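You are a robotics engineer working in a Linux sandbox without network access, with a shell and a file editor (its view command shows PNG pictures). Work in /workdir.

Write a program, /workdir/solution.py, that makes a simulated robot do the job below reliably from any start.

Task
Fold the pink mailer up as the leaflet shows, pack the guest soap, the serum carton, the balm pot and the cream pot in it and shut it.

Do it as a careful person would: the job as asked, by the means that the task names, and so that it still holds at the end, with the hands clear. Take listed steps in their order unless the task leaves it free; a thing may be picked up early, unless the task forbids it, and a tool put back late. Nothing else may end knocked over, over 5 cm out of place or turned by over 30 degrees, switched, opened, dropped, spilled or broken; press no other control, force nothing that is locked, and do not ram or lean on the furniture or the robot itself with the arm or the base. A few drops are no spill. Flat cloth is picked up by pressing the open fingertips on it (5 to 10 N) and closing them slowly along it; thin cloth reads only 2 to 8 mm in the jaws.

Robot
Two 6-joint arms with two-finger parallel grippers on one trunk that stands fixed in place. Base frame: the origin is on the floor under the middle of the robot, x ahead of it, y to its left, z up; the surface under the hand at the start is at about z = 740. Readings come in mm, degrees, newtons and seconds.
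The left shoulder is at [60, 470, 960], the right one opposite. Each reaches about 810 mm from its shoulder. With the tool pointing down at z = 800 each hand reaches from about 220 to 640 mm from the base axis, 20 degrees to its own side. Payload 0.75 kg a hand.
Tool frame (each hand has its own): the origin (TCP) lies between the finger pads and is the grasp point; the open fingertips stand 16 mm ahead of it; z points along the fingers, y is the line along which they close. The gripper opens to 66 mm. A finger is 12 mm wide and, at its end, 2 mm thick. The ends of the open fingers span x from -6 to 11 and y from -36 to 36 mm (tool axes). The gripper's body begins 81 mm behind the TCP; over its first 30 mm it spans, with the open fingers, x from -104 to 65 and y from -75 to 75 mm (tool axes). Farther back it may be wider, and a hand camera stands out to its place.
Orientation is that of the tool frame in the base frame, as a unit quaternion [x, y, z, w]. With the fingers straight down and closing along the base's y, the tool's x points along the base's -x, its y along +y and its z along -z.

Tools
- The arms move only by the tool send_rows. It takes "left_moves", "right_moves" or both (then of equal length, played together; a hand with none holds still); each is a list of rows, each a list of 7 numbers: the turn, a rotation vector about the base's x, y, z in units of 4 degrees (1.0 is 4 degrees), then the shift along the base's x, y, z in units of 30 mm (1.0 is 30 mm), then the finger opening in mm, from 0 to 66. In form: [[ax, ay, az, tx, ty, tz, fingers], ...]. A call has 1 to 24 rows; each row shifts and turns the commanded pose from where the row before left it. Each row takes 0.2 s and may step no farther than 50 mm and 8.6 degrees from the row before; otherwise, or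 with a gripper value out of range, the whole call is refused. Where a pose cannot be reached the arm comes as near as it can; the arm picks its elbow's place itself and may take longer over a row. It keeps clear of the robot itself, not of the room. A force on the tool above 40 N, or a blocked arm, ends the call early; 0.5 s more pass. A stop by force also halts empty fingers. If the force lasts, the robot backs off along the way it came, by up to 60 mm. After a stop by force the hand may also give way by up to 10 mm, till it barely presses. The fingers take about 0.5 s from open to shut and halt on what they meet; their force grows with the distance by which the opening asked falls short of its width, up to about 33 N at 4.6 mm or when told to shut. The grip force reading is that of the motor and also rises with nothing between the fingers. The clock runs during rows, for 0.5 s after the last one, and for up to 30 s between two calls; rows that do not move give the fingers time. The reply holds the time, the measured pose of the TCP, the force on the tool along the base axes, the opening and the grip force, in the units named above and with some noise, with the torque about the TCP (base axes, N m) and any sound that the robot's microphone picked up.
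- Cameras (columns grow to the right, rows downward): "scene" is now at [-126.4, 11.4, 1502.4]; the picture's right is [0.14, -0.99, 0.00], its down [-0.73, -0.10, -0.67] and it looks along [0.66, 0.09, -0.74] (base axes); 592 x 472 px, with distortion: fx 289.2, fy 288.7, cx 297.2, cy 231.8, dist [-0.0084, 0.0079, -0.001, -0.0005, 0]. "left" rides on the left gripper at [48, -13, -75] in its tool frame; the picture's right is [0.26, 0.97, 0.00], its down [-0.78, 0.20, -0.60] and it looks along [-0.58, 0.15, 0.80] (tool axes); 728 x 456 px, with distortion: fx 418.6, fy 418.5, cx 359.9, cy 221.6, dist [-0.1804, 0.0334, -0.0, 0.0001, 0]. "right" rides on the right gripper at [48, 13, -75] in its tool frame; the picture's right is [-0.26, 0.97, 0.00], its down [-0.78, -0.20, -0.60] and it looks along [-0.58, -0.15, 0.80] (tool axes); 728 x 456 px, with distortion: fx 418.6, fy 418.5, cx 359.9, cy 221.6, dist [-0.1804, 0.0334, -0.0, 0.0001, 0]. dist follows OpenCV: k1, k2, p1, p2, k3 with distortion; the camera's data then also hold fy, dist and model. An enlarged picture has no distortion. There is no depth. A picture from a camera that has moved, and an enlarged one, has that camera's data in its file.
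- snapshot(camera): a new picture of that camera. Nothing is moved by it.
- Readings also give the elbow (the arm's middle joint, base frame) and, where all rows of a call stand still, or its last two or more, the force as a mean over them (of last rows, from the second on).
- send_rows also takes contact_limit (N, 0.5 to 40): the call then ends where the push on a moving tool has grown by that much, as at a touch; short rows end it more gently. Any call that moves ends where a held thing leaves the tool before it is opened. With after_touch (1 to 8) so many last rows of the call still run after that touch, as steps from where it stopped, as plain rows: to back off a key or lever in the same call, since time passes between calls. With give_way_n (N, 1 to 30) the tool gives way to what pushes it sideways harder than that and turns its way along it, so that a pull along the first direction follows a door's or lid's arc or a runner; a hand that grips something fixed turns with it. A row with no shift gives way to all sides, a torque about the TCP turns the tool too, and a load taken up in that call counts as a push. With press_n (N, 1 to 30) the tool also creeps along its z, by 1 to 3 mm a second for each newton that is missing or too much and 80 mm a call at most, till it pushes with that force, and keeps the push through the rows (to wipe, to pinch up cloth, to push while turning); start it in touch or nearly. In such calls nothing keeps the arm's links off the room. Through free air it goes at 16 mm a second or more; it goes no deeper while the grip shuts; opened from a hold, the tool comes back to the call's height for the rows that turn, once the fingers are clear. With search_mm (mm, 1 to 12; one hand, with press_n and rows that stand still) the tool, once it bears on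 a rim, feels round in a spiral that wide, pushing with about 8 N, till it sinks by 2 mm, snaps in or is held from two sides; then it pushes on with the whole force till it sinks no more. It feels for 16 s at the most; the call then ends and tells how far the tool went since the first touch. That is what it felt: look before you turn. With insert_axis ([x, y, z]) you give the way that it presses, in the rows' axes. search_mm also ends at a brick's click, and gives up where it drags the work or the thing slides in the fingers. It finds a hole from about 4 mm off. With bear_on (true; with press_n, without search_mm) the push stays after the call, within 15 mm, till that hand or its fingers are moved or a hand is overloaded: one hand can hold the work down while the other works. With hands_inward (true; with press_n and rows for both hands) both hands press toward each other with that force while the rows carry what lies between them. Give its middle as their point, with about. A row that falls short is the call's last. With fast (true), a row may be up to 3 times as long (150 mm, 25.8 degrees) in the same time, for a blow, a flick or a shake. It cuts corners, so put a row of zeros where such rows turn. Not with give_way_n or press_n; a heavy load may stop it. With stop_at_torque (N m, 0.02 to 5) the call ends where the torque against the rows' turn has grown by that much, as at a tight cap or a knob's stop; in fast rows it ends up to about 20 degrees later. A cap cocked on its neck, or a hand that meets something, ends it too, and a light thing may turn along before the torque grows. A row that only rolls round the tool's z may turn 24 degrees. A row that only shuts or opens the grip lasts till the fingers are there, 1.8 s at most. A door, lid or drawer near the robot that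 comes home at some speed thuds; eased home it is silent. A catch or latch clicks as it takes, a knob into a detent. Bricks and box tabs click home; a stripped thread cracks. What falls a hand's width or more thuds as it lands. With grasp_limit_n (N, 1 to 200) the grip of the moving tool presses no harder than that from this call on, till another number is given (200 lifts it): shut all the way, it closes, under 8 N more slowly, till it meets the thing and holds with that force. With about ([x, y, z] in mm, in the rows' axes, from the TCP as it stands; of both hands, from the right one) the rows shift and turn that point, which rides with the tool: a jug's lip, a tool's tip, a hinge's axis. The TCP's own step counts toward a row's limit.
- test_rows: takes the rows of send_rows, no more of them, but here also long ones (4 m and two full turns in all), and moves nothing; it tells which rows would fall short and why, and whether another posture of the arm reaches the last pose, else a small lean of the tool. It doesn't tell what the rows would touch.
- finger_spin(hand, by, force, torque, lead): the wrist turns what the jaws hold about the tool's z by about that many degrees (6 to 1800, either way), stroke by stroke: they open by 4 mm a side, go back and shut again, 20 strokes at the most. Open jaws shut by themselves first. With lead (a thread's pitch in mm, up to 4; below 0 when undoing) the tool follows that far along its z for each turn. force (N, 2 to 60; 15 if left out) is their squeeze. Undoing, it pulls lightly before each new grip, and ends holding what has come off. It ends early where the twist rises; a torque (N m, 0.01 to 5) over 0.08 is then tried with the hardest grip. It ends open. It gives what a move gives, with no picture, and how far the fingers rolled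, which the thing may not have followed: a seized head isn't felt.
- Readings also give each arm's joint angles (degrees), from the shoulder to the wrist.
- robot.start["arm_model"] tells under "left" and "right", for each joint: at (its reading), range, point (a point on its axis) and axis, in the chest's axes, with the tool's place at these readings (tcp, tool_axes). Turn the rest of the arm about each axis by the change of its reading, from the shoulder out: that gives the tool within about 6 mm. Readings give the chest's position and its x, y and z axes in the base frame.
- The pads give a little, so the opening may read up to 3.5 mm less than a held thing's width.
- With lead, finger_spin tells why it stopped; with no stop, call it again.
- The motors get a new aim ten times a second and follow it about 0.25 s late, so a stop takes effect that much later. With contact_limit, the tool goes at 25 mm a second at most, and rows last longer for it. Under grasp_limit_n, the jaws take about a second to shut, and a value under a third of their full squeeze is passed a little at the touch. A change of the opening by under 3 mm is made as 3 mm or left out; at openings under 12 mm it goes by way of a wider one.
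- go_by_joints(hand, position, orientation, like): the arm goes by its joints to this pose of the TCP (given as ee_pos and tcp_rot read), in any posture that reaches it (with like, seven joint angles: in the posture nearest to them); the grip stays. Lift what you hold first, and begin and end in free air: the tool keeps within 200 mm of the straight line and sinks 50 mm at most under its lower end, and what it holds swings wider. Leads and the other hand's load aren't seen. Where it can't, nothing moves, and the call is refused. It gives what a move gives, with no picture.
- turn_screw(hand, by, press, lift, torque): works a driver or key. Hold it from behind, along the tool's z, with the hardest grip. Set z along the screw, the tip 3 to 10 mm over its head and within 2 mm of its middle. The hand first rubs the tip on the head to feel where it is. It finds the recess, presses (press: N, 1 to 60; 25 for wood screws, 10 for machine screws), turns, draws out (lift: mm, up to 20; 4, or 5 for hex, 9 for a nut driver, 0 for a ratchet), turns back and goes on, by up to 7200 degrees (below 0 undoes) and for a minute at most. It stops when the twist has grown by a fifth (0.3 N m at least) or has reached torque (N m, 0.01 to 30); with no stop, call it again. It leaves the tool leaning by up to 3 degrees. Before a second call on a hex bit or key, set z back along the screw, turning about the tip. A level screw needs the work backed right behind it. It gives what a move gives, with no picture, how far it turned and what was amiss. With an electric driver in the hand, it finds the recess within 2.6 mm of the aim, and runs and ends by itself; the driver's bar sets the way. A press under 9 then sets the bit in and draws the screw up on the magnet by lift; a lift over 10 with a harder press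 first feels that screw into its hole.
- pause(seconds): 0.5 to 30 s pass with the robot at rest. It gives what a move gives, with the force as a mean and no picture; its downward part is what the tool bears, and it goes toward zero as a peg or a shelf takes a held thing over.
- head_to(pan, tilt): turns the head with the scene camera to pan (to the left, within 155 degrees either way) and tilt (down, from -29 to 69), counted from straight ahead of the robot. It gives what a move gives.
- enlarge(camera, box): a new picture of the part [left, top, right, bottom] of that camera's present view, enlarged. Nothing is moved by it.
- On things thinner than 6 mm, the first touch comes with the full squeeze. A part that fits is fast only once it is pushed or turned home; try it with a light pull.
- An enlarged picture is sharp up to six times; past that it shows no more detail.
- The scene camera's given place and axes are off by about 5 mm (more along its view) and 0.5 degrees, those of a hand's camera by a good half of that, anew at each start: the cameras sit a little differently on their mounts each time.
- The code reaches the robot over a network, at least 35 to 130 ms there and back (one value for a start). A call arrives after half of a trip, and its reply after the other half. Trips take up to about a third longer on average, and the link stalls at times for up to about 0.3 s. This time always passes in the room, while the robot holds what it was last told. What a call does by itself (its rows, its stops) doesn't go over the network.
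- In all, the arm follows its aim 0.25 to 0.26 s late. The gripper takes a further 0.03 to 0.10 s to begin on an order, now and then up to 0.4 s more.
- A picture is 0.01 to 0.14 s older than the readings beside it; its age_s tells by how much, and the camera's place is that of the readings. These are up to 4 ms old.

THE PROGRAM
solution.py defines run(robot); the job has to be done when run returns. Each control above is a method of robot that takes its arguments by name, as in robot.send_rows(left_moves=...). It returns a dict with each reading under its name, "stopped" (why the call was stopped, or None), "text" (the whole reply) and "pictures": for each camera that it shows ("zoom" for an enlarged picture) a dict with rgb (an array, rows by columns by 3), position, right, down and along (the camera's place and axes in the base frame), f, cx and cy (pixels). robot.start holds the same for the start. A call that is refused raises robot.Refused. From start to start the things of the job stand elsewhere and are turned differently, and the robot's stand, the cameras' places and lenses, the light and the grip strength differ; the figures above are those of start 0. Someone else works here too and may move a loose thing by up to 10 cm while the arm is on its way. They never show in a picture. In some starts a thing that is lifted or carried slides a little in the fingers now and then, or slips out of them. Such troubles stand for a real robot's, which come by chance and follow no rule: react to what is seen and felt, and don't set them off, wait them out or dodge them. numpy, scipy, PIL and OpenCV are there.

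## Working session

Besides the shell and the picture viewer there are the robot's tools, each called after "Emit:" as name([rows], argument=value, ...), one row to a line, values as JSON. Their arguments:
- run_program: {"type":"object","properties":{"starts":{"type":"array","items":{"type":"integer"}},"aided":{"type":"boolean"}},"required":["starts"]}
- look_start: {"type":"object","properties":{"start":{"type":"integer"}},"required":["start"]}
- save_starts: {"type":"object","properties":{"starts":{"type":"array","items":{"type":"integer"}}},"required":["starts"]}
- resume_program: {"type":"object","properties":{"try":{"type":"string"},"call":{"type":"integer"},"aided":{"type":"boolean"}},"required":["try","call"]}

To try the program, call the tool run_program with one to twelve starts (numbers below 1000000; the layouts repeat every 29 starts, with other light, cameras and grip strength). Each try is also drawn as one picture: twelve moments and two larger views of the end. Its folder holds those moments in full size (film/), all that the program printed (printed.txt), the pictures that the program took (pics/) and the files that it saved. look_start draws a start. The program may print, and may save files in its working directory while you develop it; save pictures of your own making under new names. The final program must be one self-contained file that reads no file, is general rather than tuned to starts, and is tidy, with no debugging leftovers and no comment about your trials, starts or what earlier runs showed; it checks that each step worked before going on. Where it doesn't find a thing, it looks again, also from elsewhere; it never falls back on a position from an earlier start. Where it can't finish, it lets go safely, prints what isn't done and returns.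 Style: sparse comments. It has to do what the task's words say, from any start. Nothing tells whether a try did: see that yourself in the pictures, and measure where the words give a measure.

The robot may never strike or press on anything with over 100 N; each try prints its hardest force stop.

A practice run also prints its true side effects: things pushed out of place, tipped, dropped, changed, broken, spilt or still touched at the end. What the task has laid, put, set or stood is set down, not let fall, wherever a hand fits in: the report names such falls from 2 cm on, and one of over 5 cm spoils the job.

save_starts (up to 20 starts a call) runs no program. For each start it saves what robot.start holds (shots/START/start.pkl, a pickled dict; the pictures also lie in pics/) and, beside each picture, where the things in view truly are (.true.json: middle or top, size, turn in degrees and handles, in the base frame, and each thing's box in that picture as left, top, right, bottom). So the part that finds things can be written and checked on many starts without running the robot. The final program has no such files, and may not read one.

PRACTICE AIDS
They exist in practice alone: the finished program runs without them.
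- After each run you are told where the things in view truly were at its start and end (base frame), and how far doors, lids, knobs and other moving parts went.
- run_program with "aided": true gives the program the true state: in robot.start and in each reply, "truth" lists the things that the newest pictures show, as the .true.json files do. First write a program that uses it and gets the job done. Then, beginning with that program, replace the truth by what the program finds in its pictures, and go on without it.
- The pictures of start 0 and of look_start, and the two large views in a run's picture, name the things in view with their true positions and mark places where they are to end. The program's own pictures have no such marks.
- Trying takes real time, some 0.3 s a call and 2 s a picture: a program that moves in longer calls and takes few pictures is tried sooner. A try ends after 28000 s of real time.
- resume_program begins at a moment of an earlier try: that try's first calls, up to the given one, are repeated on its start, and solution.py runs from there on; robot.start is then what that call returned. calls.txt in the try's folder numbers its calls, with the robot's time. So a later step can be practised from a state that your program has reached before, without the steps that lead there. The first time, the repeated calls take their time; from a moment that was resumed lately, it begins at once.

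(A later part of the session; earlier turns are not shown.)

```bash
cd /workdir/dev; cat n_plan.py z_dev.py
```

```text
    def clear(self, side):
        """Draws a hand out along its fingers and away to its own side; what it carries is put back."""
        body, arm = self.body, self.body.arms[side]
        carrying = side == 'left' and body.laden and arm.gap > 14
        body.laden &= side != 'left'
        free = arm.goal.but(gap=0 if carrying else min(66, arm.gap + 25), force=0 * UP)
        out = free.but(-45 * free.R[:, 2])
        x, y, z = self.local(out.p)
        if z < 260:
            body.go({side: [free] * 3 + [out]}, step=12)
            body.go({side: self.overhead(out) if abs(x) < 110 and y < 50 else out.but(max(0, 122 - z) * UP)})
            body.go({side: self.outside(side, arm.goal)})
        if carrying:
            *way, home = self.way_back
            body.swing({side: way[0].but(gap=0)})
            body.go({side: [p.but(gap=0) for p in way + [home] * 2] + [home] * 5 + way[::-1]}, step=10)
        body.swing({side: PARK[side]})
        body.play({side: [PARK[side]]}, grasp_limit_n=200)

    def release(self):
        """Takes both hands away, the holding one last."""
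        holder, self.grip = self.grip and self.grip[0], None
        for side in sorted(SIDE, key=lambda s: s == holder):
            for _ in range(2):
                with suppress(Stopped):
                    self.clear(side)
                    break
            with suppress(Stopped):
                self.body.home(side, PARK[side])

    def carry_out(self, stage):
        for attempt in range(4, -1, -1):
            try:
                if attempt < 4 and self.fit:
                    self.locate(*FLAPS)
                return stage()
            except Stopped as e:
                note('STOPPED', e)
                if not attempt:
                    raise
                self.release()

    def prepare(self):
        """Brings the blank to where the hand cameras see it well, and calibrates arms and head on it."""
        for side in SIDE:
            self.body.home(side, PARK[side])
        self.eye = Eye(self.body)
        self.locate(wide=True)
        for _ in range(3):
            self.bring(WORK, 25)
            self.body.swing(PARK)
            self.locate()
            before, place = self.place, calibrate(self.body, self.place)
            self.locate()
            if place is not None and np.abs(self.place - before).max() < 3 and self.eye.align(place):
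                self.place = place
                return ck(self, 'cal')
        raise Failed('the arms cannot be calibrated')

    def raise_walls(self):
        def flick_back():
            self.hold('tuck edge')
            self.flick('right', self.lifter('back', 97, 0, skew=.35), 157.5, 7, 1.8, (1, 3, 6, 10, 14, 19, 24, 29))
            self.expect({'back': 3}, 'lid')

        def flick_front():
            self.hold('front')
            self.flick('left', self.lifter('front', -22, 0), 57.8, 12, 4.8, (2, 4, 8, 12, 17, 23, 30))
            self.expect({'front': 8})

        def fold_front():
            self.hold('front')
            self.fold_front(163)
            self.creased.add('front')
            self.expect({'front': 87, 'left front ear': -34, 'right front ear': -34})

        def fold_back():
            self.hold('back')
            self.fold_back(157)
            self.creased.add('back')
            self.expect({'back': 85, 'lid': 1, 'left back ear': -22, 'right back ear': -22})

        if not self.creased:
            self.bring(WORK, 7)
        insist('the back wall does not lift', lambda: self.on('tuck', 0, 275)[0][2] > 8, flick_back, 5)
        insist('the front wall does not lift', lambda: self.angles['front'] > 5, flick_front, 5)
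        for wall, attempt in (('front', fold_front), ('back', fold_back)):
            insist('the %s wall does not stand' % wall, lambda: wall in self.creased and self.angles[wall] > 60, attempt, 2)
            ck(self, wall)

    def stand_wall(self, wall, angle):
        for more in (0, 3):
            if self.angles[wall] < angle - 3:
                self.hold('right ears')
                self.stand(wall, angle + more)
                self.expect({wall: angle})
        if self.angles[wall] < angle - 10:
            raise Failed('the %s wall does not stand' % wall)

    def turn_ear_in(self, side, wall):
        ear = '%s %s ear' % (side, wall)

        def attempt():
            if self.angles[wall] < 71:
                self.stand_wall(wall, 78)
            if wall == 'back' and self.angles[wall] > 85:
                self.hold('left')
                self.lay_back(82)
                self.expect({wall: 80})
            self.hold('left' if side == 'left' else 'right ears')
            self.fold_ear(side, wall, 163)
            self.expect({ear: 85, wall: 68})

        insist('the %s does not stay in' % ear, lambda: self.angles[ear] > 70, attempt)

    def turn_ears_in(self):
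        self.bring(SQUARE, 15)
        for side, wall in product(SIDE, ('back', 'front')):
            self.turn_ear_in(side, wall)
        for wall in ('front', 'back'):
            self.stand_wall(wall, 89)
        ck(self, 'ears')

    def build_side(self, side):
        outer, top, inner = parts = [side + ' ' + part for part in ('outer', 'top', 'inner')]
        ears, pressed = [side + ' front ear', side + ' back ear'], []

        def flick():
            self.hold(side)
            self.flick(side, self.lifter(inner, 0, 90), 56.2, 12, 3, (2, 4, 8, 12, 17, 23, 30, 38, 46, 54))
            self.expect({inner: 11}, outer)

        def raise_outer():
            insist('the %s side does not lift' % side, lambda: self.on(inner, -SIDE[side] * 214.4, 0)[0][2] > 8, flick, 5)
            self.hold(side)
            self.raise_side(side)
            self.expect({outer: 44}, inner, *ears)
            ck(self, side + '_raised')

        def lock():
            self.site = ROLL[side]
            self.shift(OTHER[side], self.site)
            clicks = self.body.clicks
            self.lock_side(side)
            self.angles.update(dict.fromkeys(ears, 90.0))
            self.expect(dict.fromkeys(parts, 90.0), 'front', 'back')
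            pressed.append(self.angles[outer] > 82 and self.angles[top] + self.angles[inner] > 150)
            if pressed[-1] and (self.body.clicks >= clicks + 2 or sum(pressed) > 1):
                self.angles.update(dict.fromkeys(parts + ears, 90.0))
                self.fixed.update(parts + ears)

        insist('the %s side does not stand' % side, lambda: self.angles[outer] > 30, raise_outer, 2)
        insist('the tabs of the %s side do not lock' % side, lambda: outer in self.fixed, lock, 4)
        ck(self, side)

    def build_sides(self):
        self.build_side('left')
        self.bring(ACROSS, 20)
        self.build_side('right')
        self.angles.update(front=90.0, back=89.0)
        self.fixed.update(('front', 'back'))

    def turn_wing_in(self, side, work):
        def attempt():
            self.hold(side + work)
            self.fold_wing(side)
            self.expect({side + ' wing': 95}, 'lid')

        insist('the %s wing does not stay in' % side, lambda: self.angles[side + ' wing'] > 86, attempt)

    def turn_wings_in(self):
        self.bring(PACK, 15)
        for side in ('right', 'left'):
            self.turn_wing_in(side, ' wing')
        self.let_go()
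        ck(self, 'wings')

    def views(self):
        yield self.eye.view(ZONES[0], 0)
        yield self.fit.view
        yield self.eye.view(ZONES[1], 0)
        for side, pose in (('left', Pose((340, 420, 1010), tool((0, 0), 90), 66)),
                           ('left', self.tip((-10, -45, 175), tool((-12, -8), 90), 66)),
                           ('right', Pose((340, -340, 1010), tool((0, 0), -90), 66))):
            self.body.swing({side: Pose([*PARK[side].p[:2], pose.p[2]], pose.R, 66)})
            self.body.go({side: pose}, rest=1)
            view = self.hand_view(side)
            self.body.go({side: Pose(PARK[side].p, pose.R, 66)})
            yield view

    def survey(self, names):
        """Where these things stand; what the head does not see is sought with the hands."""
        places = dict.fromkeys(names)
        for view in self.views():
            places = {name: spot(view, name, self.place) if place is None else place for name, place in places.items()}
            if all(place is not None for place in places.values()):
                break
        return {name: place for name, place in places.items() if place is not None}

    def unpacked(self):
        """What is still to be packed. A thing that has fallen in is taken up again, if the fingers can get it."""
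        self.body.swing(PARK)
        self.locate('lid', 'left wing', 'right wing')
        items(self)
        self.stowed = {name for name in ITEMS if (name in self.stowed or self.tries[name] > 3)
                       and in_box(self.fit.view, name, self.place)}
        return [name for name in ITEMS if name not in self.stowed]

    def pack(self):
        while todo := self.unpacked():
            hopeful = [name for name in todo if self.tries[name] < 6]
            if not hopeful:
                raise Failed('not in the box: ' + ', '.join(todo))
            places = self.survey(hopeful)
            self.surveyed(places)
            self.tries.update(2 * [name for name in hopeful if name not in places])
            while places and all(self.tries[name] < 6 for name in places):
                room = {name: min(self.grasp(name, places)[1], 3) for name in places}
                name = max(places, key=lambda n: (places[n][3] != BOARD, room[n]))
                x = self.local(np.r_[places[name][:2], TABLE])[0]
                self.tries[name] += 1
                if room[name] < 0 and -175 < x < -92 and not self.away_from(PACK, 25):
                    self.push_aside()
                elif self.take(name, places):
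                    self.put(name)
                    del places[name]
        ck(self, 'packed')

    def looks_shut(self):
        """Whether the things are hidden and the front wall's edge shows before the tuck."""
        self.body.swing(PARK)
        angles = dict.fromkeys(FLAPS, 90.0)
        fit = Fit(self.eye.view(corners(self.place, angles), 50), self.place, angles)
        fit.search(6, 40)
        found = fit.follow(dict.fromkeys(FLAPS, 0), 0)
        shown, lacking = np.array(fit.tally(fit.x))[:, NAMES.index('front')]
        note('shut?', found, shown, lacking, fit.x[6:9], true_angles(LAST['r']).get('lid')); keep(overlay(fit), 'shut')
        if not found or shown < 2 * lacking or any(in_box(fit.view, name, fit.x[6:9]) for name in ITEMS):
            return False
        self.place, self.angles = fit.x[6:9], angles
        return True

    def press_lid(self):
        """Presses the lid home; tells whether it lies level with the walls."""
        proud = self.bear({'left': self.tip((0, -36, 61), tool((-12, -10), 135))}, 18)['left'][2]
        note('proud', proud, hands(self))
        self.withdraw('left')
        return proud < 5

    def tuck_lid_in(self):
        def open_lid():
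            self.site = self.place
            self.hold('left, packed')
            self.open_lid()
            self.expect({'lid': 2}, 'tuck', 'left wing', 'right wing')

        def crease_tuck():
            self.crease_tuck(85)
            self.expect({'tuck': 42}, 'lid')

        self.locate('lid', 'tuck', 'left wing', 'right wing')
        if self.angles['lid'] > 70:
            raise Failed('the lid is stuck')
        insist('the lid does not open again', lambda: self.angles['lid'] < 12, open_lid)
        for side in ('right', 'left'):
            self.turn_wing_in(side, ', packed')
        self.bring(PACK, 25)
        self.let_go()
        self.back_up()
        self.confirm()
        insist('the tuck does not stay bent', lambda: self.angles['tuck'] > 30, crease_tuck)
        ck(self, 'tuck')
        self.close_lid()
        self.body.go({'right': self.goal('right').but(frame(self.place)[0] @ vec(170, 20, 40))})

    def shut(self):
        for _ in range(5):
            if not self.looks_shut():
                self.tuck_lid_in()
            elif self.press_lid() and self.looks_shut():
                return ck(self, 'shut')
        raise Failed('the lid does not stay shut')


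def run(robot):
    job = Job(Body(robot))
    stages = [(job.prepare, 'finding the mailer'), (job.raise_walls, 'raising the front and back walls'),
              (job.turn_ears_in, 'turning the ears in'), (job.build_sides, 'rolling and locking the side walls'),
              (job.turn_wings_in, 'turning the wings in'), (job.pack, 'packing'), (job.shut, 'shutting the lid')]
    for i, (stage, _) in enumerate(stages):
        try:
            job.carry_out(stage)
        except Failed as trouble:
            note('FAILED', trouble)
            job.release()
            print('Gave up: %s. Not done: %s.' % (trouble, ', '.join(what for _, what in stages[i:])))
            return


import pickle, os, glob
np.set_printoptions(precision=1, suppress=True, linewidth=200)
_out=open('out.txt','a')
def note(*a): print(*a,file=_out,flush=True)
_call=Body.call; CALLS=[0]; LAST={}; WATCH=[]
def _logged(self,name,**k):
    r=_call(self,name,**k); CALLS[0]+=1; LAST['r']=r; LAST['t']=r.get('time',LAST.get('t'))
    for l in r.get('text','').split('\n'):
        if 'heard' in l or 'stopped' in l: note(CALLS[0],'>>',l[:170])
    return r
Body.call=_logged
def thing(r,name):
    for t in r.get('truth') or []:
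        if t['name']==name: return t
def short(n): return n[12:].replace('wall top','top').replace(' wall','').replace('lid wing','wing').replace(' flap','')
def tiny(n): return n.replace('left ','L').replace('right ','R').replace(' ear','E').replace('front','fr').replace('back','bk')
def true_angles(r): return {short(t['name']):t['now'] for t in r.get('truth') or [] if 'now' in t}
def true_place(r,angles=None):
    m=thing(r,'pink mailer')
    if not m: return None
    A=dict(angles or {}); T={short(t['name']):t for t in r['truth'] if 'now' in t}; A.update({n:t['now'] for n,t in T.items()})
    F=fold(A); P=[(0,0)]; Q=[m['centre'][:2]]
    for n,t in T.items():
        o=np.array(PANELS[n][3]); c=vec(*(o.min(0)+o.max(0))/2,1.4); P.append((F[n][0]@c+F[n][1])[:2]); Q.append(t['centre'][:2])
    P,Q=np.array(P),np.array(Q)
    if len(P)<4: return vec(*m['centre'][:2],m['yaw'])
    return least_squares(lambda x:(x[:2]+P@rz(x[2])[:2,:2].T-Q).ravel(),vec(*m['centre'][:2],m['yaw']),loss='cauchy',f_scale=.6).x
def hands(job):
    M=rz(job.place[2])
    return ' '.join(f"{s[0]}:m{(a.miss()@M).round().astype(int)}F{(a.felt@M).round().astype(int)}g{a.gap:.0f}" for s,a in job.body.arms.items() if a.pose()[0][2]<TABLE+75 or np.abs(a.goal.force).max()>0)
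def keep(im,tag): os.makedirs('v',exist_ok=True); cv2.imwrite(f'v/{CALLS[0]:03d}_{tag.replace(" ","_")}.png',im)
def overlay(F):
    im=F.view.rgb[:,:,::-1].copy(); _,_,uv,n,off,sh,la=F.probe(F.x,2)
    for p,s,l in zip(uv,sh,la): cv2.circle(im,tuple(int(v) for v in p*8),7,(0,200,0) if s else (0,0,255) if l else (0,255,255),-1,cv2.LINE_AA,3)
    return im
_locate=Job.locate
def _loc(self,*loose,**k):
    import sys,time
    who=sys._getframe(1).f_code.co_name; before=dict(place=self.place.copy(),angles=dict(self.angles),fixed=set(self.fixed),loose=loose,R=self.eye.whole.R,t=self.eye.whole.t); t0=time.process_time()
    try: _locate(self,*loose,**k)
    except Failed: note(CALLS[0],who,'LOST',true_angles(LAST['r']),true_place(LAST['r'])); raise
    if k.get('wide'): return
    r=LAST['r']; T=true_angles(r); p=true_place(r,self.angles); F=self.fit; sh,la=F.tally(F.x); sp=dict(zip(FLAPS,F.spread[10:]))
    txt=[f"{tiny(n)}={a:.0f}"+(f"/{T[n]:.0f}" if n in T else '')+(f"~{sp[n]:.0f}" if sp[n]>2.5 else '') for n,a in self.angles.items() if n in loose or (n in T and abs(T[n]-a)>4) or abs(a-before['angles'][n])>5]
    note(CALLS[0],who,self.place.round().astype(int),'' if p is None else f"e{(self.place-p).round(1)}",f"{sh.sum()}-{la.sum()}",*txt,hands(self))
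    keep(overlay(F),who); pickle.dump({**before,'picture':{k:v for k,v in r['pictures']['zoom'].items() if k!='rgb'},'truth':T,'true_place':p,'found':(self.place,self.angles)},open(f'v/{CALLS[0]:03d}.pkl','wb'))
Job.locate=_loc
def _watch(self,tag):
    import sys
    who=sys._getframe(1).f_code.co_name
    if who not in WATCH and 'all' not in WATCH: return note('  ',who,tag,hands(self))
    v=self.eye.view(corners(self.place,self.angles),20); T=true_angles(LAST['r'])
    note('  ',CALLS[0],who,tag,*[f"{tiny(n)}={a:.0f}" for n,a in T.items() if abs(a-self.angles[n])>3],hands(self)); keep(v.rgb[:,:,::-1],who+'_'+tag)
Job.watch=_watch
def ck(job,tag):
    d=dict(arms={s:{**a.__dict__,'goal':a.goal.__dict__,'trail':[]} for s,a in job.body.arms.items()},calls=CALLS[0],whole=job.eye.whole.__dict__,job={k:v for k,v in job.__dict__.items() if k not in('body','eye','fit','way_back')})
    pickle.dump(d,open(f'ck_{tag}.pkl','wb')); note('==',tag,'call',CALLS[0],'t',LAST.get('t'))
def rejob(robot,run,tag):
    d=pickle.load(open(glob.glob(f'/workdir/runs/{run}*/ck_{tag}.pkl')[0],'rb'))
    body=Body.__new__(Body); body.robot=robot; body.laden=False; body.clicks=0; body.arms={}
    for s,v in d['arms'].items():
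        a=Arm.__new__(Arm); a.__dict__.update(v); a.goal=Pose(**v['goal']); body.arms[s]=a
    CALLS[0]=d['calls']; job=Job(body); job.__dict__.update(d['job']); job.eye=Eye.__new__(Eye); job.eye.body=body
    job.eye.whole=View.__new__(View); job.eye.whole.__dict__.update(d['whole']); return job
def items(job,tag=None):
    r=LAST['r']; M,O=frame(true_place(r,job.angles) if thing(r,'pink mailer') else job.place)
    note('   ',*[f"{n[:5]}{((vec(*t['centre'])-O)@M).round().astype(int).tolist()}y{wrap(t['yaw']-job.place[2],180):.0f}t{t['tilt']}" for n in ITEMS for t in [thing(r,n)] if t],'|',*[t[:2].round() for t in (tag or {}).values() if t is not None])
SLIP={}
def slip(job,name):
    if name in SLIP:
        g=job.goal('left'); M,O=frame(job.place); p=Pose(O+M@vec(*SLIP.pop(name),97),g.R)
        job.body.go({'left':p}); job.body.laden=False; job.body.play({'left':[p.but(gap=job.body.arms['left'].gap+5)]*3}); job.body.play({'left':[p]*4}); raise Stopped('test slip')
def _err(name,p):
    t=thing(LAST['r'],name)
    return '' if not t or p is None else 'e%s'%vec(p[0]-t['centre'][0],p[1]-t['centre'][1],wrap(p[2]-t['yaw'],180)*(ITEMS[name][0]>ITEMS[name][1])).round(1)
def _noted(self,view,name,place,seen):
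    keep(view.rgb[:,:,::-1],'hover_'+name); note(CALLS[0],'hover',name,None if seen is None else (seen-place)[:3],_err(name,seen))
def _surveyed(self,places): note(CALLS[0],'survey',*[f"{n[:5]}{p.round().astype(int).tolist()}{_err(n,p)}r{self.grasp(n,places)[1]:.0f}" for n,p in places.items()])
Job.noted,Job.surveyed=_noted,_surveyed
```

```bash
cd /workdir/dev; cat m_job.py
```

```text
# ---------------------------------------------------------------- the job

OTHER = {'left': 'right', 'right': 'left'}
WORK = vec(385, -110, -120)
SQUARE = vec(360, -135, -90)
ACROSS = vec(400, 0, -105)
ROLL = {'left': vec(360, -100, -90), 'right': ACROSS}
PACK = vec(355, -18, -97)
HUB = vec(325, 250, TABLE + 90)
# name: its place in the box, and the hand's lean and turn there
SLOTS = {'guest soap': ((46, -6), (-9, -8), -3), 'serum carton': ((-54, -4), (9, -13), 5),
         'balm pot': ((-10, 26), (-5, -22), 17), 'cream pot': ((-7, -17), (-1, 0), 0)}
# what is worked on: the hand that holds the mailer down meanwhile, where, and its axes
GRIPS = {'tuck edge': ('left', -30, -5, tool((-12, -26), 243)), 'front': ('right', -4, 12, tool((30, 14), 200)),
         'back': ('left', -142, -15, tool((-36, -10), 190)), 'right ears': ('left', -30, -3, tool((-28, -13), 90)),
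         'left': ('right', 43, 11, tool((5, -22), 100)), 'right': ('left', -34, 11, tool((-10, -23), 74)),
         'left wing': ('right', 20, -2, tool((5, -17), 88)), 'right wing': ('left', -34, 11, tool((-10, -23), 74)),
         'left, packed': ('right', 90, 3, tool((42, -7), -45), 61), 'right, packed': ('left', -89, -15, tool((-22, -14), 135), 61)}
CREASE = 280.0
FINGERS = np.array([(u * (5.5 + .325 * d), v * np.interp(d, (0, 16, 36, 51, 66), (2, 7.5, 17, 23, 26)), -d)
                    for d in range(0, 67, 2) for u in (-1, 1) for v in (-1, 1)])


def natural(side, P):
    """Tool axes for a fingertip at P: upright, or leaning back as far as the reach needs."""
    back = unit((shoulder(side) - P)[:2])
    for lean in range(0, 41, 2):
        R = tool(lean * back, atand(back[1], back[0]))
        if np.linalg.norm(P - (HAND + 16.5) * R[:, 2] - shoulder(side)) < 565:
            return R


def steps(first, last, step):
    return np.linspace(first, last, int(abs(last - first) / step) + 2)[1:]


def kept(angle):
    """The bend that a crease keeps from a fold to this angle."""
    return .58 * (angle - 13)


def insist(complaint, done, attempt, tries=3):
    for _ in range(tries):
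        if done():
            return
        attempt()
    if not done():
        raise Failed(complaint)


class Job:
    def __init__(self, body):
        self.body, self.site = body, WORK
        self.eye = self.fit = self.grip = self.way_back = None
        self.place, self.angles = vec(380, -100, -90), dict.fromkeys(FLAPS, 0.0)
        self.creased, self.fixed, self.stowed, self.tries = set(), set(), set(), Counter()

    def locate(self, *loose, wide=False):
        """Finds the mailer anew; the loose flaps may be well off the angles expected."""
        doubt = {name: 0 if name in self.fixed else 10 if name in loose else 2 if angle else .7
                 for name, angle in self.angles.items()}
        held = any(arm.goal.force[2] < -10 for arm in self.body.arms.values())
        for turn, span in ((0, 25), (36, 130), (180, 330))[2 * wide:]:
            fit = Fit(self.eye.view(corners(self.place, self.angles), span), self.place, self.angles)
            if turn:
                fit.search(turn, span)
            if wide:
                self.place = fit.x[6:9]
                return self.locate(*loose)
            if fit.follow(doubt, 0 if held else .7):
                break
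        else:
            raise Stopped('the mailer is not to be seen')
        self.fit, self.place = fit, fit.x[6:9].copy()
        self.angles = {name: angle if abs(angle) > 2.5 or name in loose or self.angles[name] else 0.0
                       for name, angle in zip(FLAPS, fit.x[10:])}

    def expect(self, angles, *loose):
        self.angles.update(angles)
        self.locate(*angles, *loose)

    def away_from(self, target, within):
        off = target - self.place
        return np.hypot(off[0], off[1]) > within or abs(off[2]) > within / 3

    def confirm(self):
        before = self.place
        self.locate()
        if self.away_from(before, 15):
            raise Stopped('the mailer has moved')

    def tip(self, p, R, gap=0.0, finger=0, force=(0, 0, 0)):
        return tip_pose(self.place, p, R, gap, finger, force)

    def goal(self, side):
        return self.body.arms[side].goal

    def travel(self, poses, height=110):
        """Takes the hands up, across and to straight above the poses."""
        def raised(p):
            return p.but(max(0, TABLE + height - p.p[2]) * UP, force=0 * UP)
        low = {s: raised(self.goal(s)) for s in poses if self.goal(s).p[2] < TABLE + height - 5}
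        if low:
            self.body.go(low)
        self.body.swing({s: raised(p) for s, p in poses.items()})

    def bear(self, poses, force):
        """Brings shut fingertips down on the card and presses with them; tells how much higher they found it."""
        if self.angles['back'] > 40:
            for side, pose in poses.items():
                self.body.go({side: self.outside(side, self.goal(side))})
                self.body.swing({side: self.station(side)})
            self.body.swing({s: self.overhead(p) for s, p in poses.items()})
        else:
            self.travel(poses)
        self.body.go({s: p.but((0, 0, 8)) for s, p in poses.items()}, rest=1)
        self.body.settle(*poses, within=2)
        self.body.go({s: [p, p.but(force=-14 * UP)] for s, p in poses.items()}, step=3, rest=1)
        found = {s: self.body.arms[s].miss()[2] * UP for s in poses}
        self.body.go({s: [p.but(found[s], force=-f * UP) for f in (14, force)] for s, p in poses.items()}, rest=1)
        return found

    def grip_poses(self, grips, place):
        M, origin = frame(place)
        poses = {}
        for side, (x, y, *axes) in grips.items():
            P = origin + M @ vec(x, y, axes[1] if len(axes) > 1 else CARD)
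            R = M @ axes[0] if axes else natural(side, P)
            if R is None or P[0] < 262 and not axes:
                return None
            poses[side] = Pose(P - 16.5 * R[:, 2], R)
        return poses

    def slide(self, grips, target, force=20):
        self.let_go()
        count = int(max(np.linalg.norm((target - self.place)[:2]) / 10, abs(target - self.place)[2] / 3, 3))
        stages = [self.grip_poses(grips, p) for p in np.linspace(self.place, target, count + 1)]
        if not all(stages):
            raise Failed('the mailer lies out of reach')
        found = self.bear(stages[0], force)
        paths = {}
        for s in grips:
            track = [step[s].but(found[s]) for step in stages]
            paths[s] = [b.but(force=.4 * force * unit(b.p - a.p) - force * UP) for a, b in zip(track, track[1:])]
            paths[s] += [paths[s][-1], track[-1].but(force=-force * UP)]
        self.body.go(paths)
        self.place = target.copy()
        self.withdraw(*grips)
        self.locate()

    def bring(self, target, within):
        """Slides the mailer to where the hands can work on it, in the way that suits how far it is folded."""
        self.site, flat = target, {'left': (-130, -15), 'right': (125, 20)}

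        def attempt():
            if self.angles['left wing'] > 60:
                return self.slide({s: GRIPS[OTHER[s] + ', packed'][1:] for s in SIDE}, target)
            if self.angles['right front ear'] > 70 and self.angles['front'] > 78:
                return self.shift('left' if self.place[1] > -60 else 'right', target)
            if self.angles['back'] > 40:
                return self.slide({'left': (-128, -5, tool((-10, -16), 135)), 'right': (125, -5, tool((-8, -8), 62))}, target)
            shift = (target - self.place - (0, 10, 0)) * (1, 1, 0)
            part = next((t for t in np.linspace(0, 1, 6) if self.grip_poses(flat, self.place + t * shift)), 1)
            if part > 0:
                return self.slide({'right': (45, 25)}, self.place + min(1, part + .2) * shift)
            return self.slide(flat, target)

        insist('the mailer does not slide into place', lambda: not self.away_from(target, within), attempt, 5)

    def on(self, panel, x, y, off=0.0, **angles):
        """A point of a panel, off its middle plane toward the inside, and the panel's axes."""
        R, t = fold({**self.angles, **{k.replace('_', ' '): v for k, v in angles.items()}})[panel]
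        return R @ vec(x, y, CARD / 2 + off) + t, R

    def hold(self, work):
        """Has the mailer held down as this work needs it."""
        side, *grip = GRIPS[work]
        self.bring(self.site, 20)
        if self.grip != (side, work):
            self.let_go()
            self.grip = side, work
            self.bear(self.grip_poses({side: grip}, self.place), 21)
            self.confirm()

    def clamp(self, side):
        """Holds the box by its front wall."""
        if self.grip != (side, 'wall'):
            self.let_go()
            k, body = SIDE[side], self.body
            pose = self.tip((-k * 43, -56.5, 42), tool((-k * 33, 0), 90 + k * 90), 30)
            self.enter(side, pose.but(-55 * pose.R[:, 2]))
            body.settle(side)
            body.go({side: pose}, step=12, rest=1)
            self.grip = side, 'wall'
            body.play({side: [pose.but(gap=0)] * 5})
            if not 1 < body.arms[side].gap < 5:
                raise Stopped('the front wall is not in the fingers')
            body.go({side: pose.but(gap=0, force=-11 * UP)}, rest=1)
            self.confirm()

    def shift(self, side, target):
        """Slides the box by its front wall."""
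        self.clamp(side)
        held, (M, origin) = self.goal(side), frame(self.place)
        moved = frame(target)[0] @ M.T
        there = Pose(frame(target)[1] + moved @ (held.p - origin), moved @ held.R, 0, held.force)
        self.body.go({side: [held.but(force=-3 * UP), there.but(force=-3 * UP), there]}, step=10, turn=3, rest=1)
        self.place = target.copy()
        self.locate()

    def let_go(self):
        if self.grip:
            (side, work), self.grip = self.grip, None
            if work == 'wall':
                free = self.goal(side).but(force=0 * UP)
                self.body.go({side: [free] + [free.but(gap=30)] * 3 + [free.but(-45 * free.R[:, 2], 30)]})
            self.withdraw(side)

    def station(self, side):
        return self.tip((-SIDE[side] * 205, -45, 115), tool((-SIDE[side] * 6, -10), 90 + SIDE[side] * 25))

    def overhead(self, pose):
        """The pose lifted to above the front wall, well clear of the lid."""
        _, y, z = self.local(pose.p)
        return pose.but(rz(self.place[2]) @ vec(0, min(-45 - y, 0), max(122 - z, 36)), force=0 * UP)

    def withdraw(self, *sides):
        """Takes hands up from the mailer and along the front wall to their own sides."""
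        free = {s: self.goal(s).but(force=0 * UP) for s in sides}
        self.body.go({s: [p, p.but(frame(self.place)[0] @ vec(0, -10, 35)), self.overhead(p)] for s, p in free.items()})
        self.body.swing({s: self.station(s) for s in sides})

    def brace(self, side, force):
        """The holding hand's pose, pushing back against a force of the other hand."""
        held = self.goal(side)
        return held.but(force=held.force[2] * UP - .6 * force * vec(1, 1, 0))

    def lifter(self, panel, along, camera, lean=(0, 0), skew=0.0):
        """A maker of poses for the open finger that works from outside on a wall, by angle and distance from its crease."""
        out = vec(*PANELS[panel][2], 0)
        axis = np.abs(np.cross(UP, out))
        hinge = vec(*PANELS[panel][1], CARD / 2) + along * axis

        def at(angle, r, tilt, push=0, lift=0, down=0, deep=0, gap=62, finger=1):
            R = rv(tilt * np.cross(UP, out)) @ tool(lean, camera)
            way, inward = cosd(angle) * out + sind(angle) * UP, cosd(angle) * UP - sind(angle) * out
            return self.tip(hinge + r * way - CARD / 2 * inward + deep * R[:, 2], R, gap,
                            finger * np.sign(R[:, 1] @ out), lift * inward - push * unit(way + skew * axis) - down * UP)
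        return at

    def flick(self, side, at, r, push, lift, angles):
        """Sets a fingertip against a flat edge and lifts it by friction, far enough for the crease to keep a bend."""
        body, other = self.body, OTHER[side]
        self.travel({side: at(0, r + 4, 4)})
        body.go({side: at(0, r + 4, 4, deep=-7)}, rest=1)
        body.settle(side)
        body.go({side: [at(0, r + 4, 4), at(0, r + 4, 4, down=2), at(0, r - 1, 4, 2, down=3)]}, step=3)
        last = at(0, r - 1, 4, push, down=3)
        body.go({side: last, other: self.brace(other, last.force)}, rest=1)
        off = body.arms[side].miss() * vec(1, 1, 0)
        self.watch('hooked')
        body.play({side: [at(a, r - 1, 4 + a / 4, push * min(1, 32 / a), min(a / 15, 1) * lift).but(off) for a in angles]})
        top = angles[-1]
        body.go({side: [at(top, r + 3, 4 + top / 4), at(top, r + 12, 4 + top / 4, deep=-40)],
                 other: self.brace(other, 0 * UP)})

    def sweep(self, side, arc, firm=0):
        """Follows an arc while the other hand holds against it; pushes on with up to firm newtons till its end is reached."""
        body, other = self.body, OTHER[side]
        body.play({side: arc + arc[-1:], other: [self.brace(other, p.force) for p in arc]})
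        for _ in range(3):
            last = self.goal(side)
            spare = firm - np.linalg.norm(last.force)
            if spare < 1 or -body.arms[side].miss() @ unit(last.force) < 1:
                break
            more = min(-body.arms[side].miss() @ unit(last.force), 6, spare)
            body.go({side: last.but(force=last.force + more * unit(last.force))}, rest=1)

    def scoop(self, side, at, edge, start, top, tilt, deep, gap, step):
        """Gets the finger under a raised edge; gives the poses that take the panel on to top degrees."""
        below = min(deep, (edge * sind(start) - 1) / cosd(tilt(start)))
        before = at(start, edge + 10, tilt(start), deep=below - 3, gap=gap)
        self.travel({side: before})
        self.body.go({side: before}, rest=1)
        self.body.settle(side, within=2)

        def pose(a, load):
            lift = np.clip(load, 0, 1) * CREASE / (edge - deep / 2)
            if a + tilt(a) < 90:
                return at(a, edge, tilt(a), lift=lift, deep=min(deep, below + edge * sind(a - start) / 2), gap=gap)
            return at(a, edge - deep, tilt(a), lift=lift, gap=gap)

        self.body.go({side: pose(start, 0)}, step=6)
        return [pose(a, (a - start) / 12) for a in steps(start, top, step)]

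    def fold_front(self, top):
        at = self.lifter('front', -36, 0)
        self.sweep('left', self.scoop('left', at, 57.8, min(45, self.angles['front']), top, lambda a: 25, 18, 32, 8), 24)
        rest = kept(top) - 8
        self.sweep('left', [at(a, 40, 25, lift=min(7, (a - rest) / 6), gap=32) for a in steps(top, rest, 12)])
        self.withdraw('left')

    def fold_back(self, top):
        """Takes the wall over by the tuck, then slides down the lid and presses on the wall itself."""
        start = min(45, self.angles['back'] + .7 * self.angles['lid'])
< truncated lines 308-417 >
...interp(a, (30, 90, 130), (-2.5, -5, -6))))

        def hooked(a, load):
            P, A = self.on(side + ' inner', -k * 193, 0, -2 - 12 * (load < 0), **{side + ' outer': a})
            return pose((-k * P[0], P[2]), 22, 62, np.clip(load, 0, 1) * vec(-4, min(0, 3 * A[2, 2])))

        start, bent = self.angles[side + ' outer'], self.angles[side + ' top'] + self.angles[side + ' inner']
        if bent < 45:
            arc = [rising(a, (a - start - 6) / 12) for a in (start - 8, *steps(start - 8, 104, 7))]
        else:
            arc = [hooked(start, -1)] + [hooked(a, (a - start) / 12) for a in steps(start, 94, 6)]
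        self.travel({side: arc[0]}, 110 if bent < 45 else 150)
        self.body.go({side: arc[0]}, rest=1)
        self.sweep(side, arc[1:] + [rolling(a) for a in steps(np.clip(bent, 40, 130), 150, 8)])
        self.watch('rolled')

    def lock_side(self, side):
        """Pinches the wall shut at its foot, so that the tabs ride over the base, and rocks them into their slots."""
        k, body = SIDE[side], self.body

        def astride(depth, rock, gap, width, down=0):
            way, across = vec(-k * sind(rock), 0, -cosd(rock)), vec(k * cosd(rock), 0, -sind(rock))
            return self.tip(vec(-k * 95.2, 0, 59.5) + depth * way + width / 2 * across, tool((k * rock, -12), 90), gap,
                            force=-down * UP)

        if self.angles[side + ' outer'] > 80 and self.angles[side + ' top'] + self.angles[side + ' inner'] > 150:
            self.travel({side: astride(-15, 0, 40, 25)})
            body.go({side: [astride(-15, 0, 40, 25), astride(35, 0, 40, 25)]}, step=10)
        else:
            self.roll_side(side)
        body.go({side: [astride(51, 0, 31, 31, 3), astride(51, 0, 31, 10, 2)], OTHER[side]: self.brace(OTHER[side], 0 * UP)},
                step=4, rest=1)
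        body.play({side: [astride(51, 0, 0, 10, 2)] * 6})
        self.watch('shut')
        body.go({side: [astride(50, a, 0, (9 + 50 * sind(a)) / cosd(a), 8) for a in (4, 8, 12)]}, turn=2, rest=1)
        self.watch('rocked')
        body.play({side: [astride(50, 12, 34, 20)] * 3})
        self.watch('open')
        body.go({side: [astride(45, 0, 34, 10), astride(-25, 0, 34, 10)]})
        self.watch('up')
        body.go({side: astride(-25, 0, 0, 10)}, rest=1)
        top = self.tip((-k * 88.5, 0, 61), tool((-k * 16, -14), 90 + k * 45))
        body.go({side: top.but(12 * UP)}, rest=1)
        body.settle(side, within=1.5)
        body.go({side: [top, top.but(force=frame(self.place)[0] @ vec(k * 2, 0, -24))]}, step=4, rest=2)
        self.watch('pressed')
        self.withdraw(side)

    def fold_wing(self, side):
        """The front finger takes the wing round; pinched flat on the lid, it then stays square to it."""
        name, k, body = side + ' wing', SIDE[side], self.body
        M = frame(self.place)[0]
        R = tool((-k * 45, 0), 90 + k * 90)
        front, lid = -np.sign(R[1, 1]), self.on('lid', 0, 168)[0][1]

        def pose(a, load):
            r, load = np.interp(a, (90, 130), (41, 36)), np.clip(load, 0, 1)
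            gap = np.clip(r * sind(a) + np.interp(a, (0, 90, 110, 150), (14, 26, 26, 5)), 0, 64)
            give = {'lid': self.angles['lid'] + 11 * load * max(0, cosd(a))}
            return self.against(name, -k * (82.3 + r), 168, R, load * 4.5, gap, front, **give, **{name: a})

        start = self.angles[name]
        first = pose(start - 20, 0)
        self.enter(side, first)
        self.sweep(side, [pose(a, (a - start) / 15) for a in steps(start - 20, 150, 10)])
        self.watch('round')
        flat = self.tip((-k * 48, lid - 1.5, 112), R, self.goal(side).gap)
        body.go({side: flat}, step=4)
        body.play({side: [flat.but(gap=0)] * 8})
        self.watch('flat')
        self.sweep(side, [pose(a, (a - 100) / 50) for a in steps(160, 70, 12)])
        body.go({side: self.goal(side).but(M @ vec(-k * 70, 0, 20))})

    def back_up(self):
        """Sets the right hand's fingertips behind the back wall, so that the box cannot slide away."""
        M = frame(self.place)[0]
        stop = self.against('back', 15, 94, tool((50, 35), 114), 0)
        self.body.swing({'right': self.station('right').but(M @ vec(40, 0, 40))})
        self.body.swing({'right': stop.but(M @ vec(170, 12, 40))})
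        self.body.go({'right': [stop.but(M @ vec(40, 12, 5)), stop.but(M @ vec(0, 8, 0))]}, rest=1)
        self.body.settle('right', within=1.5)
        self.body.go({'right': stop}, step=3)

    def crease_tuck(self, top):
        """Takes the tuck by its corner and turns it forward."""
        body = self.body

        def pose(a, gap, back=0):
            P, A = self.on('tuck', -50, 250, tuck=a)
            way = sind(18) * A[:, 0] - cosd(18) * A[:, 1]
            return self.tip(P - back * way, aim(way, -A[:, 2]), gap)

        start = self.angles['tuck']
        self.travel({'left': pose(start, 44, 45)}, 230)
        body.go({'left': pose(start, 44)}, rest=1)
        body.play({'left': [pose(start, 0)] * 6})
        self.watch('held')
        load = frame(self.place)[0] @ vec(0, 2.5, -3)
        self.sweep('left', [pose(a, 0).but(force=min(1, (a - start) / 13) * load) for a in steps(start, top, 4)])
        self.watch('turned')
        self.sweep('left', [pose(a, 0) for a in steps(top, kept(top), 6)])
        body.play({'left': [pose(kept(top), 30)] * 2})
        body.go({'left': pose(kept(top), 30, 45)})

    def close_lid(self):
        """One finger steers the tuck in behind the front wall, the other brings the lid down."""
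        body, M = self.body, frame(self.place)[0]

        def axes(tilt):
            return rx(tilt) @ tool((np.interp(tilt, (-12, 40), (-32, -10)), 0), 180)

        def steering(tuck, tilt, load):
            R = axes(tilt)
            p = self.against('tuck', 0, 260, R, 0, 50, -np.sign(R[:, 1] @ rx(tilt)[:, 1]), tuck=tuck)
            return p.but(force=-6 * np.clip(load, 0, 1) * UP)

        def corner(lid, tilt, load, gap=None):
            R, across = axes(tilt), rx(tilt)[:, 1]
            (T, A), (P, B) = self.on('tuck', 0, 258, -CARD / 2, lid=lid, tuck=116), self.on('lid', 0, 200, -CARD / 2, lid=lid)
            gap = gap or (P - T) @ B[:, 2] / (across @ B[:, 2])
            return self.tip(T, R, gap, -np.sign(R[:, 1] @ across), 4.5 * (A[:, 2] + np.clip(load, 0, 1) * B[:, 2]))

        def pressing(lid, y, tilt, gap, force):
            R = axes(tilt)
            P, A = self.on('lid', 0, y, -CARD / 2, lid=lid)
            return self.tip(P, R, gap, np.sign(R[1, 1]), force * A[:, 2])

        lid, tuck = self.angles['lid'], self.angles['tuck']
        first = steering(tuck - 20, 55, 0)
        self.travel({'left': first.but(M @ vec(0, -30, 25))}, 240)
        body.go({'left': first}, rest=1)
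        self.sweep('left', [steering(a, 55, (a - tuck) / 12) for a in steps(tuck - 20, 114, 7)]
                   + [corner(lid, t, 0, 50) for t in steps(55, -12, 5)])
        self.watch('steered')
        self.angles.update(lid=kept(90), tuck=kept(128))
        self.sweep('left', [corner(a, np.interp(a, (0, 22, 70), (-12, -6, 35)), (a - lid) / 12) for a in steps(lid, 45, 4)])
        self.watch('half')
        self.sweep('left', [corner(a, np.interp(a, (0, 22, 70), (-12, -6, 35)), 1) for a in steps(45, 69, 4)])
        self.watch('in')
        body.go({'left': [pressing(70, 189, 35, 40, 4), pressing(72, 192, 18, 62, 5)], 'right': self.brace('right', 0 * UP)}, turn=4)
        self.watch('over')
        body.go({'left': [pressing(80, 192, 14, 62, 8), pressing(90, 192, 10, 62, 10), pressing(90, 192, 10, 62, 16)]}, step=4, rest=2)
        self.watch('down')
        free = self.goal('left').but(force=0 * UP)
        body.go({'left': [free, free.but(60 * UP)]})

    def open_lid(self):
        """Pushes a lid that has sprung up half way back by the tuck's edge."""
        R = tool((-25, -10), 180)
        arc = [self.tip(self.on('tuck', 0, 276, lid=a)[0] + 22 * R[:, 2] - (0, 9, 0), R, force=(0, 2 * (a < self.angles['lid']), 0))
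               for a in steps(self.angles['lid'] + 6, -3, 5)]
        ahead = frame(self.place)[0] @ vec(0, -15, 0)
        self.enter('left', arc[0].but(ahead), (60, 0, 30))
        self.body.go({'left': arc + [arc[-1].but(2 * ahead + 40 * UP, force=0 * UP)]})

    def hand_view(self, side):
        arm, view = self.body.arms[side], View(self.body.look(side))
        view.t, view.R = hand_camera(side, arm.q, (view.t, view.R), arm.offset, arm.base, arm.mount)
        return view

    def local(self, P):
        M, origin = frame(self.place)
        return (P - origin) @ M

    def clearance(self, points, inside):
        """How far points of a hand that works inside or outside the open box keep from it."""
        x, y, z = self.local(points).T
        if inside:
            return np.min([np.maximum(z - 61, np.minimum(86 - np.abs(x), 55 + y)), 55 - y,
                           np.max([77 - np.abs(x), 8 - y, z - 162], 0)])
        return np.max([np.abs(x) - 96, np.abs(y) - 58, z - np.where(y < 0, 61, 220)], 0).min()

    def way_in(self, pose):
        """To beside the box, over its left end before the wing, and to above the pose."""
        M, origin = frame(self.place)
        way = [HUB, origin + M @ vec(-190, -30, 97), origin + M @ vec(-55, -24, 97), pose.p - 62 * pose.R[:, 2]]
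        return [Pose(p, pose.R, pose.gap) for p in way]

    def way_to(self, pose):
        """From where the hand can turn freely to above a pose outside the box."""
        nearer = pose.p[:2] + 100 * unit((shoulder('left') - pose.p)[:2])
        return [Pose([*np.clip(nearer, (325, 240), (380, 450)), TABLE + 80], pose.R, pose.gap), pose.but(45 * UP)]

    def grasp(self, name, places):
        """The way to a thing that leaves arm and fingers the most room, ending in the grasp, and that room."""
        width, place, (M, origin) = ITEMS[name][1], places[name], frame(self.place)
        P, inside = vec(place[0], place[1], place[3] + 12), place[3] == FLOOR
        stowed = {n: np.r_[(origin + M[:, :2] @ SLOTS[n][0])[:2], self.place[2] + 90] for n in self.stowed}
        others = np.vstack([footprint(n, p, 4) for n, p in {**places, **stowed}.items() if n != name] + [(0, 0)]) - P[:2]
        options = []
        for skew, cant, nod in product((-9, 0, 9, 171, 180, 189) if oblong(name) else range(0, 360, 15),
                                       (0, -12, 12, -24, 24)[:3 + 2 * inside], (0, -14, 14)[:1 + 2 * inside]):
            turn = place[2] + 90 + skew
            across, along = np.abs(others @ rz(turn)[:2, :2]).T
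            free = across[along < 14].min(initial=99) - width / 2 - 7.5
            R = rz(turn) @ tool((cant, SLOTS[name][1][1] + nod), 90)
            pose = Pose(P - 10 * R[:, 2], R, min(66, width + np.clip(free, 7, 10 if inside else 26)))
            way = (self.way_in if inside else self.way_to)(pose) + [pose]
            Q = [ik('left', p.p, R) for p in way]
            if any(q is None for q in Q) or np.ptp(Q, axis=0).max() > 110:
                continue
            B = pose.p + np.vstack([HAND_POINTS[2:], FINGERS + np.sign(FINGERS) * (0, pose.gap / 2, 0) + 16.5 * UP]) @ R.T
            plate = np.maximum(B[:, 0] - 170, B[:, 2] - 850).min()
            column = np.linalg.norm((B - shoulder('left'))[:, :2], axis=1).min() - 95
            joints = min(min(slack(q - self.body.arms['left'].offset), q[4] - 8) for q in Q)
            room = min(5 * joints, plate, column, 3 * free, 3 * self.clearance(B, inside), 30)
            options.append((way, room - .1 * (B[:, 0].max() - P[0]) * (P[0] > 330)
                            - .4 * abs(wrap(skew, 180)) * oblong(name) - .6 * abs(cant) - .4 * abs(nod)))
        return max(options, key=lambda option: option[1], default=(None, -999))

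    def take(self, name, places):
        """Picks a thing up. If a look from just above shows it elsewhere, notes that in places instead."""
        body, arm, place, way = self.body, self.body.arms['left'], places[name], self.grasp(name, places)[0]
        if way is None:
            raise Failed('the %s is out of reach' % name)
        grasp = way.pop()
        body.swing({'left': way[0]})
        body.go({'left': way[1:]}, rest=1)
        body.settle('left')
        view = self.hand_view('left')
        seen = find_item(view, name, place[3], place)
        self.noted(view, name, place, seen)
        if seen is None:
            places.clear()
        else:
            places[name], shift, turn = seen, (seen - place)[:3] * (1, 1, 0), wrap(seen[2] - place[2], 180) * oblong(name)
            self.way_back = way + [Pose(grasp.p + shift, rz(turn) @ grasp.R, grasp.gap)]
            if max(np.linalg.norm(shift), abs(turn)) < 12 and not self.seize(name, self.way_back[-1]):
                places.clear()
        way = [p.but(gap=arm.goal.gap) for p in way]
        body.go({'left': way.pop()}, step=12)
        body.go({'left': way[::-1]})
        return body.laden

    def seize(self, name, grasp):
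        body, arm = self.body, self.body.arms['left']
        body.go({'left': grasp.but(24 * UP)}, rest=1)
        body.settle('left')
        body.go({'left': grasp}, step=8, rest=1)
        body.play({'left': [grasp.but(gap=0)]}, grasp_limit_n=8)
        note('   gap', arm.gap, arm.miss())
        body.laden = 14 < arm.gap < ITEMS[name][1] + 4
        if not body.laden:
            body.play({'left': [grasp] * 3}, grasp_limit_n=200)
        return body.laden

    def put(self, name):
        body, arm = self.body, self.body.arms['left']
        slot, lean, turn = SLOTS[name]
        R = rz(turn) @ tool(lean, 90)
        P = vec(*slot, CARD + 12) + 6.5 * R[:, 2]
        hub, beside = self.way_in(self.tip(P, R))[:2]
        body.swing({'left': hub})
        body.go({'left': beside})
        self.locate()
        slip(self, name)
        down = self.tip(P, R)
        body.go({'left': self.way_in(down)[2:] + [down.but(-32 * down.R[:, 2])]}, rest=1)
        body.settle('left')
        body.go({'left': down.but(-10 * down.R[:, 2])}, step=6)
        if arm.gap < 14:
            raise Stopped('the %s has slipped out' % name)
        body.laden = False
        body.go({'left': down.but(force=-2 * UP)}, step=5, rest=1)
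        self.watch('down')
        down = down.but(gap=arm.gap + 6)
        body.play({'left': [down] * 2}, grasp_limit_n=200)
        self.stowed.add(name)
        body.go({'left': self.way_in(down)[::-1]}, step=18)

    def push_aside(self):
        """Pushes the box away from a thing that has fallen beside its left end."""
        before, after = (self.tip((x, -8, 50), tool((-40, 0), 180), 60) for x in (-112, -52))
        self.body.swing({'left': Pose(HUB, before.R, 60)})
        self.body.go({'left': before}, rest=1)
        self.body.go({'left': after}, step=7, rest=1)
        self.watch('pushed')
        self.body.go({'left': [before, Pose(HUB, before.R, 60)]})
        self.place = self.place + 44 * unit(after.p - before.p)
        self.locate()
```

```bash
cd /workdir/dev; sed -n 304,420p m_job.py
```

```text
    def fold_back(self, top):
        """Takes the wall over by the tuck, then slides down the lid and presses on the wall itself."""
        start = min(45, self.angles['back'] + .7 * self.angles['lid'])
        self.sweep('right', self.scoop('right', self.lifter('back', -10, 0, (24, 0)), 219, start, 130,
                                       lambda a: np.interp(a, (0, 40, 100, 130), (16, 30, 35, 55)), 24, 50, 6))
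        self.watch('130')
        slide = []
        for r in steps(195, 48, 14):
            at = self.lifter('back', np.interp(r, (48, 195), (-45, -10)), 0, (np.interp(r, (48, 195), (8, 24)), 0))
            slide.append(at(130, r, np.interp(r, (48, 160), (22, 55)), lift=CREASE / r,
                            gap=np.interp(r, (110, 170), (0, 50))))
        self.sweep('right', slide)
        self.watch('slid')
        self.sweep('right', [at(a, 48, 22, lift=np.interp(a, (138, 160), (6, 14)), gap=0) for a in steps(130, top, 5)], 26)
        self.watch('top')
        self.sweep('right', [at(a, 48, np.interp(a, (80, 130), (38, 22)), lift=np.interp(a, (85, 140), (0, 6)),
                                gap=np.interp(a, (100, 150), (50, 0)), finger=-1)
                             for a in steps(top, 80, 8)])
        self.body.go({'right': [self.goal('right').but(frame(self.place)[0] @ vec(*v)) for v in ((45, 30, 15), (290, 30, 45))]})

    def against(self, panel, x, y, R, force, gap=0.0, finger=0, **angles):
        """The pose of a finger (0: both, shut), with its tip over x, y of a panel, that pushes on its outside."""
        P, A = self.on(panel, x, y, -CARD / 2, **angles)
        outline = np.array(PANELS[panel][3], np.float32)
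        hull = FINGERS.copy()
        hull[hull[:, 1] * finger < 0, 1] = 0
        ahead = max(w for u, v, w in hull @ R.T @ A if cv2.pointPolygonTest(outline, (x + u, y + v), False) >= 0)
        return self.tip(P - ahead * A[:, 2], R, gap, finger, force * A[:, 2])

    def fold_ear(self, side, wall, top):
        name, k, start = '%s %s ear' % (side, wall), SIDE[side], self.angles['%s %s ear' % (side, wall)]
        outward = frame(self.place)[0] @ vec(-k, 0, 0)

        def pose(a, load):
            t, load = np.clip((a - 20) / 140, 0, 1), np.clip(load, 0, 1)
            if wall == 'front':
                r, y, R = 33, -96, tool((-k * 10, 10 * t - 4), 90 + k * (20 + 25 * t))
            else:
                r, y, R = 46 - 3 * t, 92, tool((-k * 53, -13 - 4 * k - 8 * t), 90 + k * (26 + 10 * t))
            give = {wall: self.angles[wall] + 5 * load * cosd(a)}
            return self.against(name, -k * (90 + r), y, R, load * 90 / r, **give, **{name: a})

        self.enter(side, pose(start - 18, 0), (15, -5, 50) if wall == 'front' else (45, 20, 25))
        self.sweep(side, [pose(a, (a - start) / 15) for a in steps(start - 18, top, 11)], 12)
        self.watch('top')
        self.sweep(side, [pose(a, (a - 85) / 50) for a in steps(top, 72, 14)])
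        self.body.go({side: self.goal(side).but(50 * outward + 30 * UP)})

    def stand(self, wall, angle):
        """Pushes a wall that its ears have laid back up again, with the right hand."""
        if wall == 'front':
            panel, x, y, R, top, force = wall, 68, -98, tool((10, 6), 305), angle + 6, 2
        else:
            panel, x, y, R, top, force = 'right wing', 112, 172, tool((14, 24), 290), angle + 8, 1
        arc = [self.against(panel, x, y, R, force * np.clip((a - 60) / 30, 0, 1), **{wall: a})
               for a in steps(self.angles[wall] - 16, top, 7)]
        self.enter('right', arc[0], (10, -5, 55) if wall == 'front' else (50, 0, 20))
        self.sweep('right', arc)
        self.watch('top')
        self.sweep('right', [p.but(force=0 * UP) for p in arc[-2:0:-1]])
        self.body.go({'right': self.goal('right').but(frame(self.place)[0] @ vec(70, 0, 10))})

    def lay_back(self, angle):
        """Leans the back wall outward by the left wing: from an upright wall an ear would scrape on the side."""
        before, after = (self.tip(self.on('left wing', -112, 172, 5, back=a)[0], tool((-53, -17), 116))
                         for a in (self.angles['back'] + 10, angle - 4))
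        self.enter('left', before, (50, -5, 0))
        self.body.go({'left': [after, after, before, self.outside('left', before)]}, step=15)

    def outside(self, side, pose):
        """The pose shifted to beyond the hand's own end of the mailer, where it can turn clear of the lid."""
        M, origin = frame(self.place)
        x, y, z = (pose.p - origin) @ M
        return Pose(origin + M @ vec(-SIDE[side] * max(235 if y > -30 else 200, abs(x)), np.clip(y, -50, 90), max(z, 90)), pose.R, pose.gap)

    def enter(self, side, pose, way=(50, 0, 20)):
        """Comes in from outside, at last along this way (outward, backward, upward from the pose)."""
        self.body.go({side: self.outside(side, self.goal(side))})
        self.body.swing({side: self.outside(side, pose)})
        self.body.go({side: [pose.but(frame(self.place)[0] @ (way * vec(-SIDE[side], 1, 1))), pose]}, rest=1)

    def raise_side(self, side):
        name = side + ' outer'

        def at(a, *args, **more):
            return self.lifter(name, 0, 90, (0, np.interp(a, (45, 100), (-1, -10))))(a, *args, **more)
        tip = self.on(side + ' inner', -SIDE[side] * 214.4, 0)[0]
        start = atand(tip[2] - CARD / 2, abs(tip[0]) - 93.3)
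        self.sweep(side, self.scoop(side, at, 117, start, 108, lambda a: 20, 18, 50, 7))
        self.watch('pass1')
        self.sweep(side, [at(a, 104, 20, lift=np.clip((a - 55) / 25, 0, 2), gap=50) for a in steps(108, 45, 10)])
        self.body.go({side: self.goal(side).but(70 * UP)})

    def roll_side(self, side):
        """The inner finger takes the inner wall over and down, the outer one backs the outer wall."""
        k = SIDE[side]

        def pose(p, tilt, gap, force, lean=-12):
            R = tool((-k * tilt, lean), 90 + k * (lean + 12))
            return self.tip((-k * p[0], 0, p[1]), R, gap, np.sign(k * R[0, 1]), (-k * force[0], 0, force[1]))

        def rising(a, load):
            out, up = vec(cosd(22), -sind(22)), vec(sind(22), cosd(22))
            edge = vec(93.3, CARD / 2) + 120 * vec(cosd(a), sind(a))
            return pose(edge - 25 * up + 13 * out, 22, 62, np.clip(load, 0, 1) * 1.6 * vec(-sind(a), cosd(a)),
                        np.interp(a, (55, 104), (-2, -12)))

        def rolling(a):
            top = min(a - 25, 90)
            p = vec(93, 59.5) + 6.8 * vec(-sind(top), cosd(top)) + 35 * vec(-sind(a), cosd(a)) + 2 * vec(cosd(a), sind(a))
            tilt = np.interp(a, (80, 140), (22, 0))
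            gap = min(62, (95.5 + np.interp(a, (100, 135), (20, 0)) - p[0]) / cosd(tilt))
            return pose(p, tilt, gap, (np.interp(a, (30, 90, 120), (-4, -1, -2)), np.interp(a, (30, 90, 130), (-2.5, -5, -6))))

        def hooked(a, load):
            P, A = self.on(side + ' inner', -k * 193, 0, -2 - 12 * (load < 0), **{side + ' outer': a})
```

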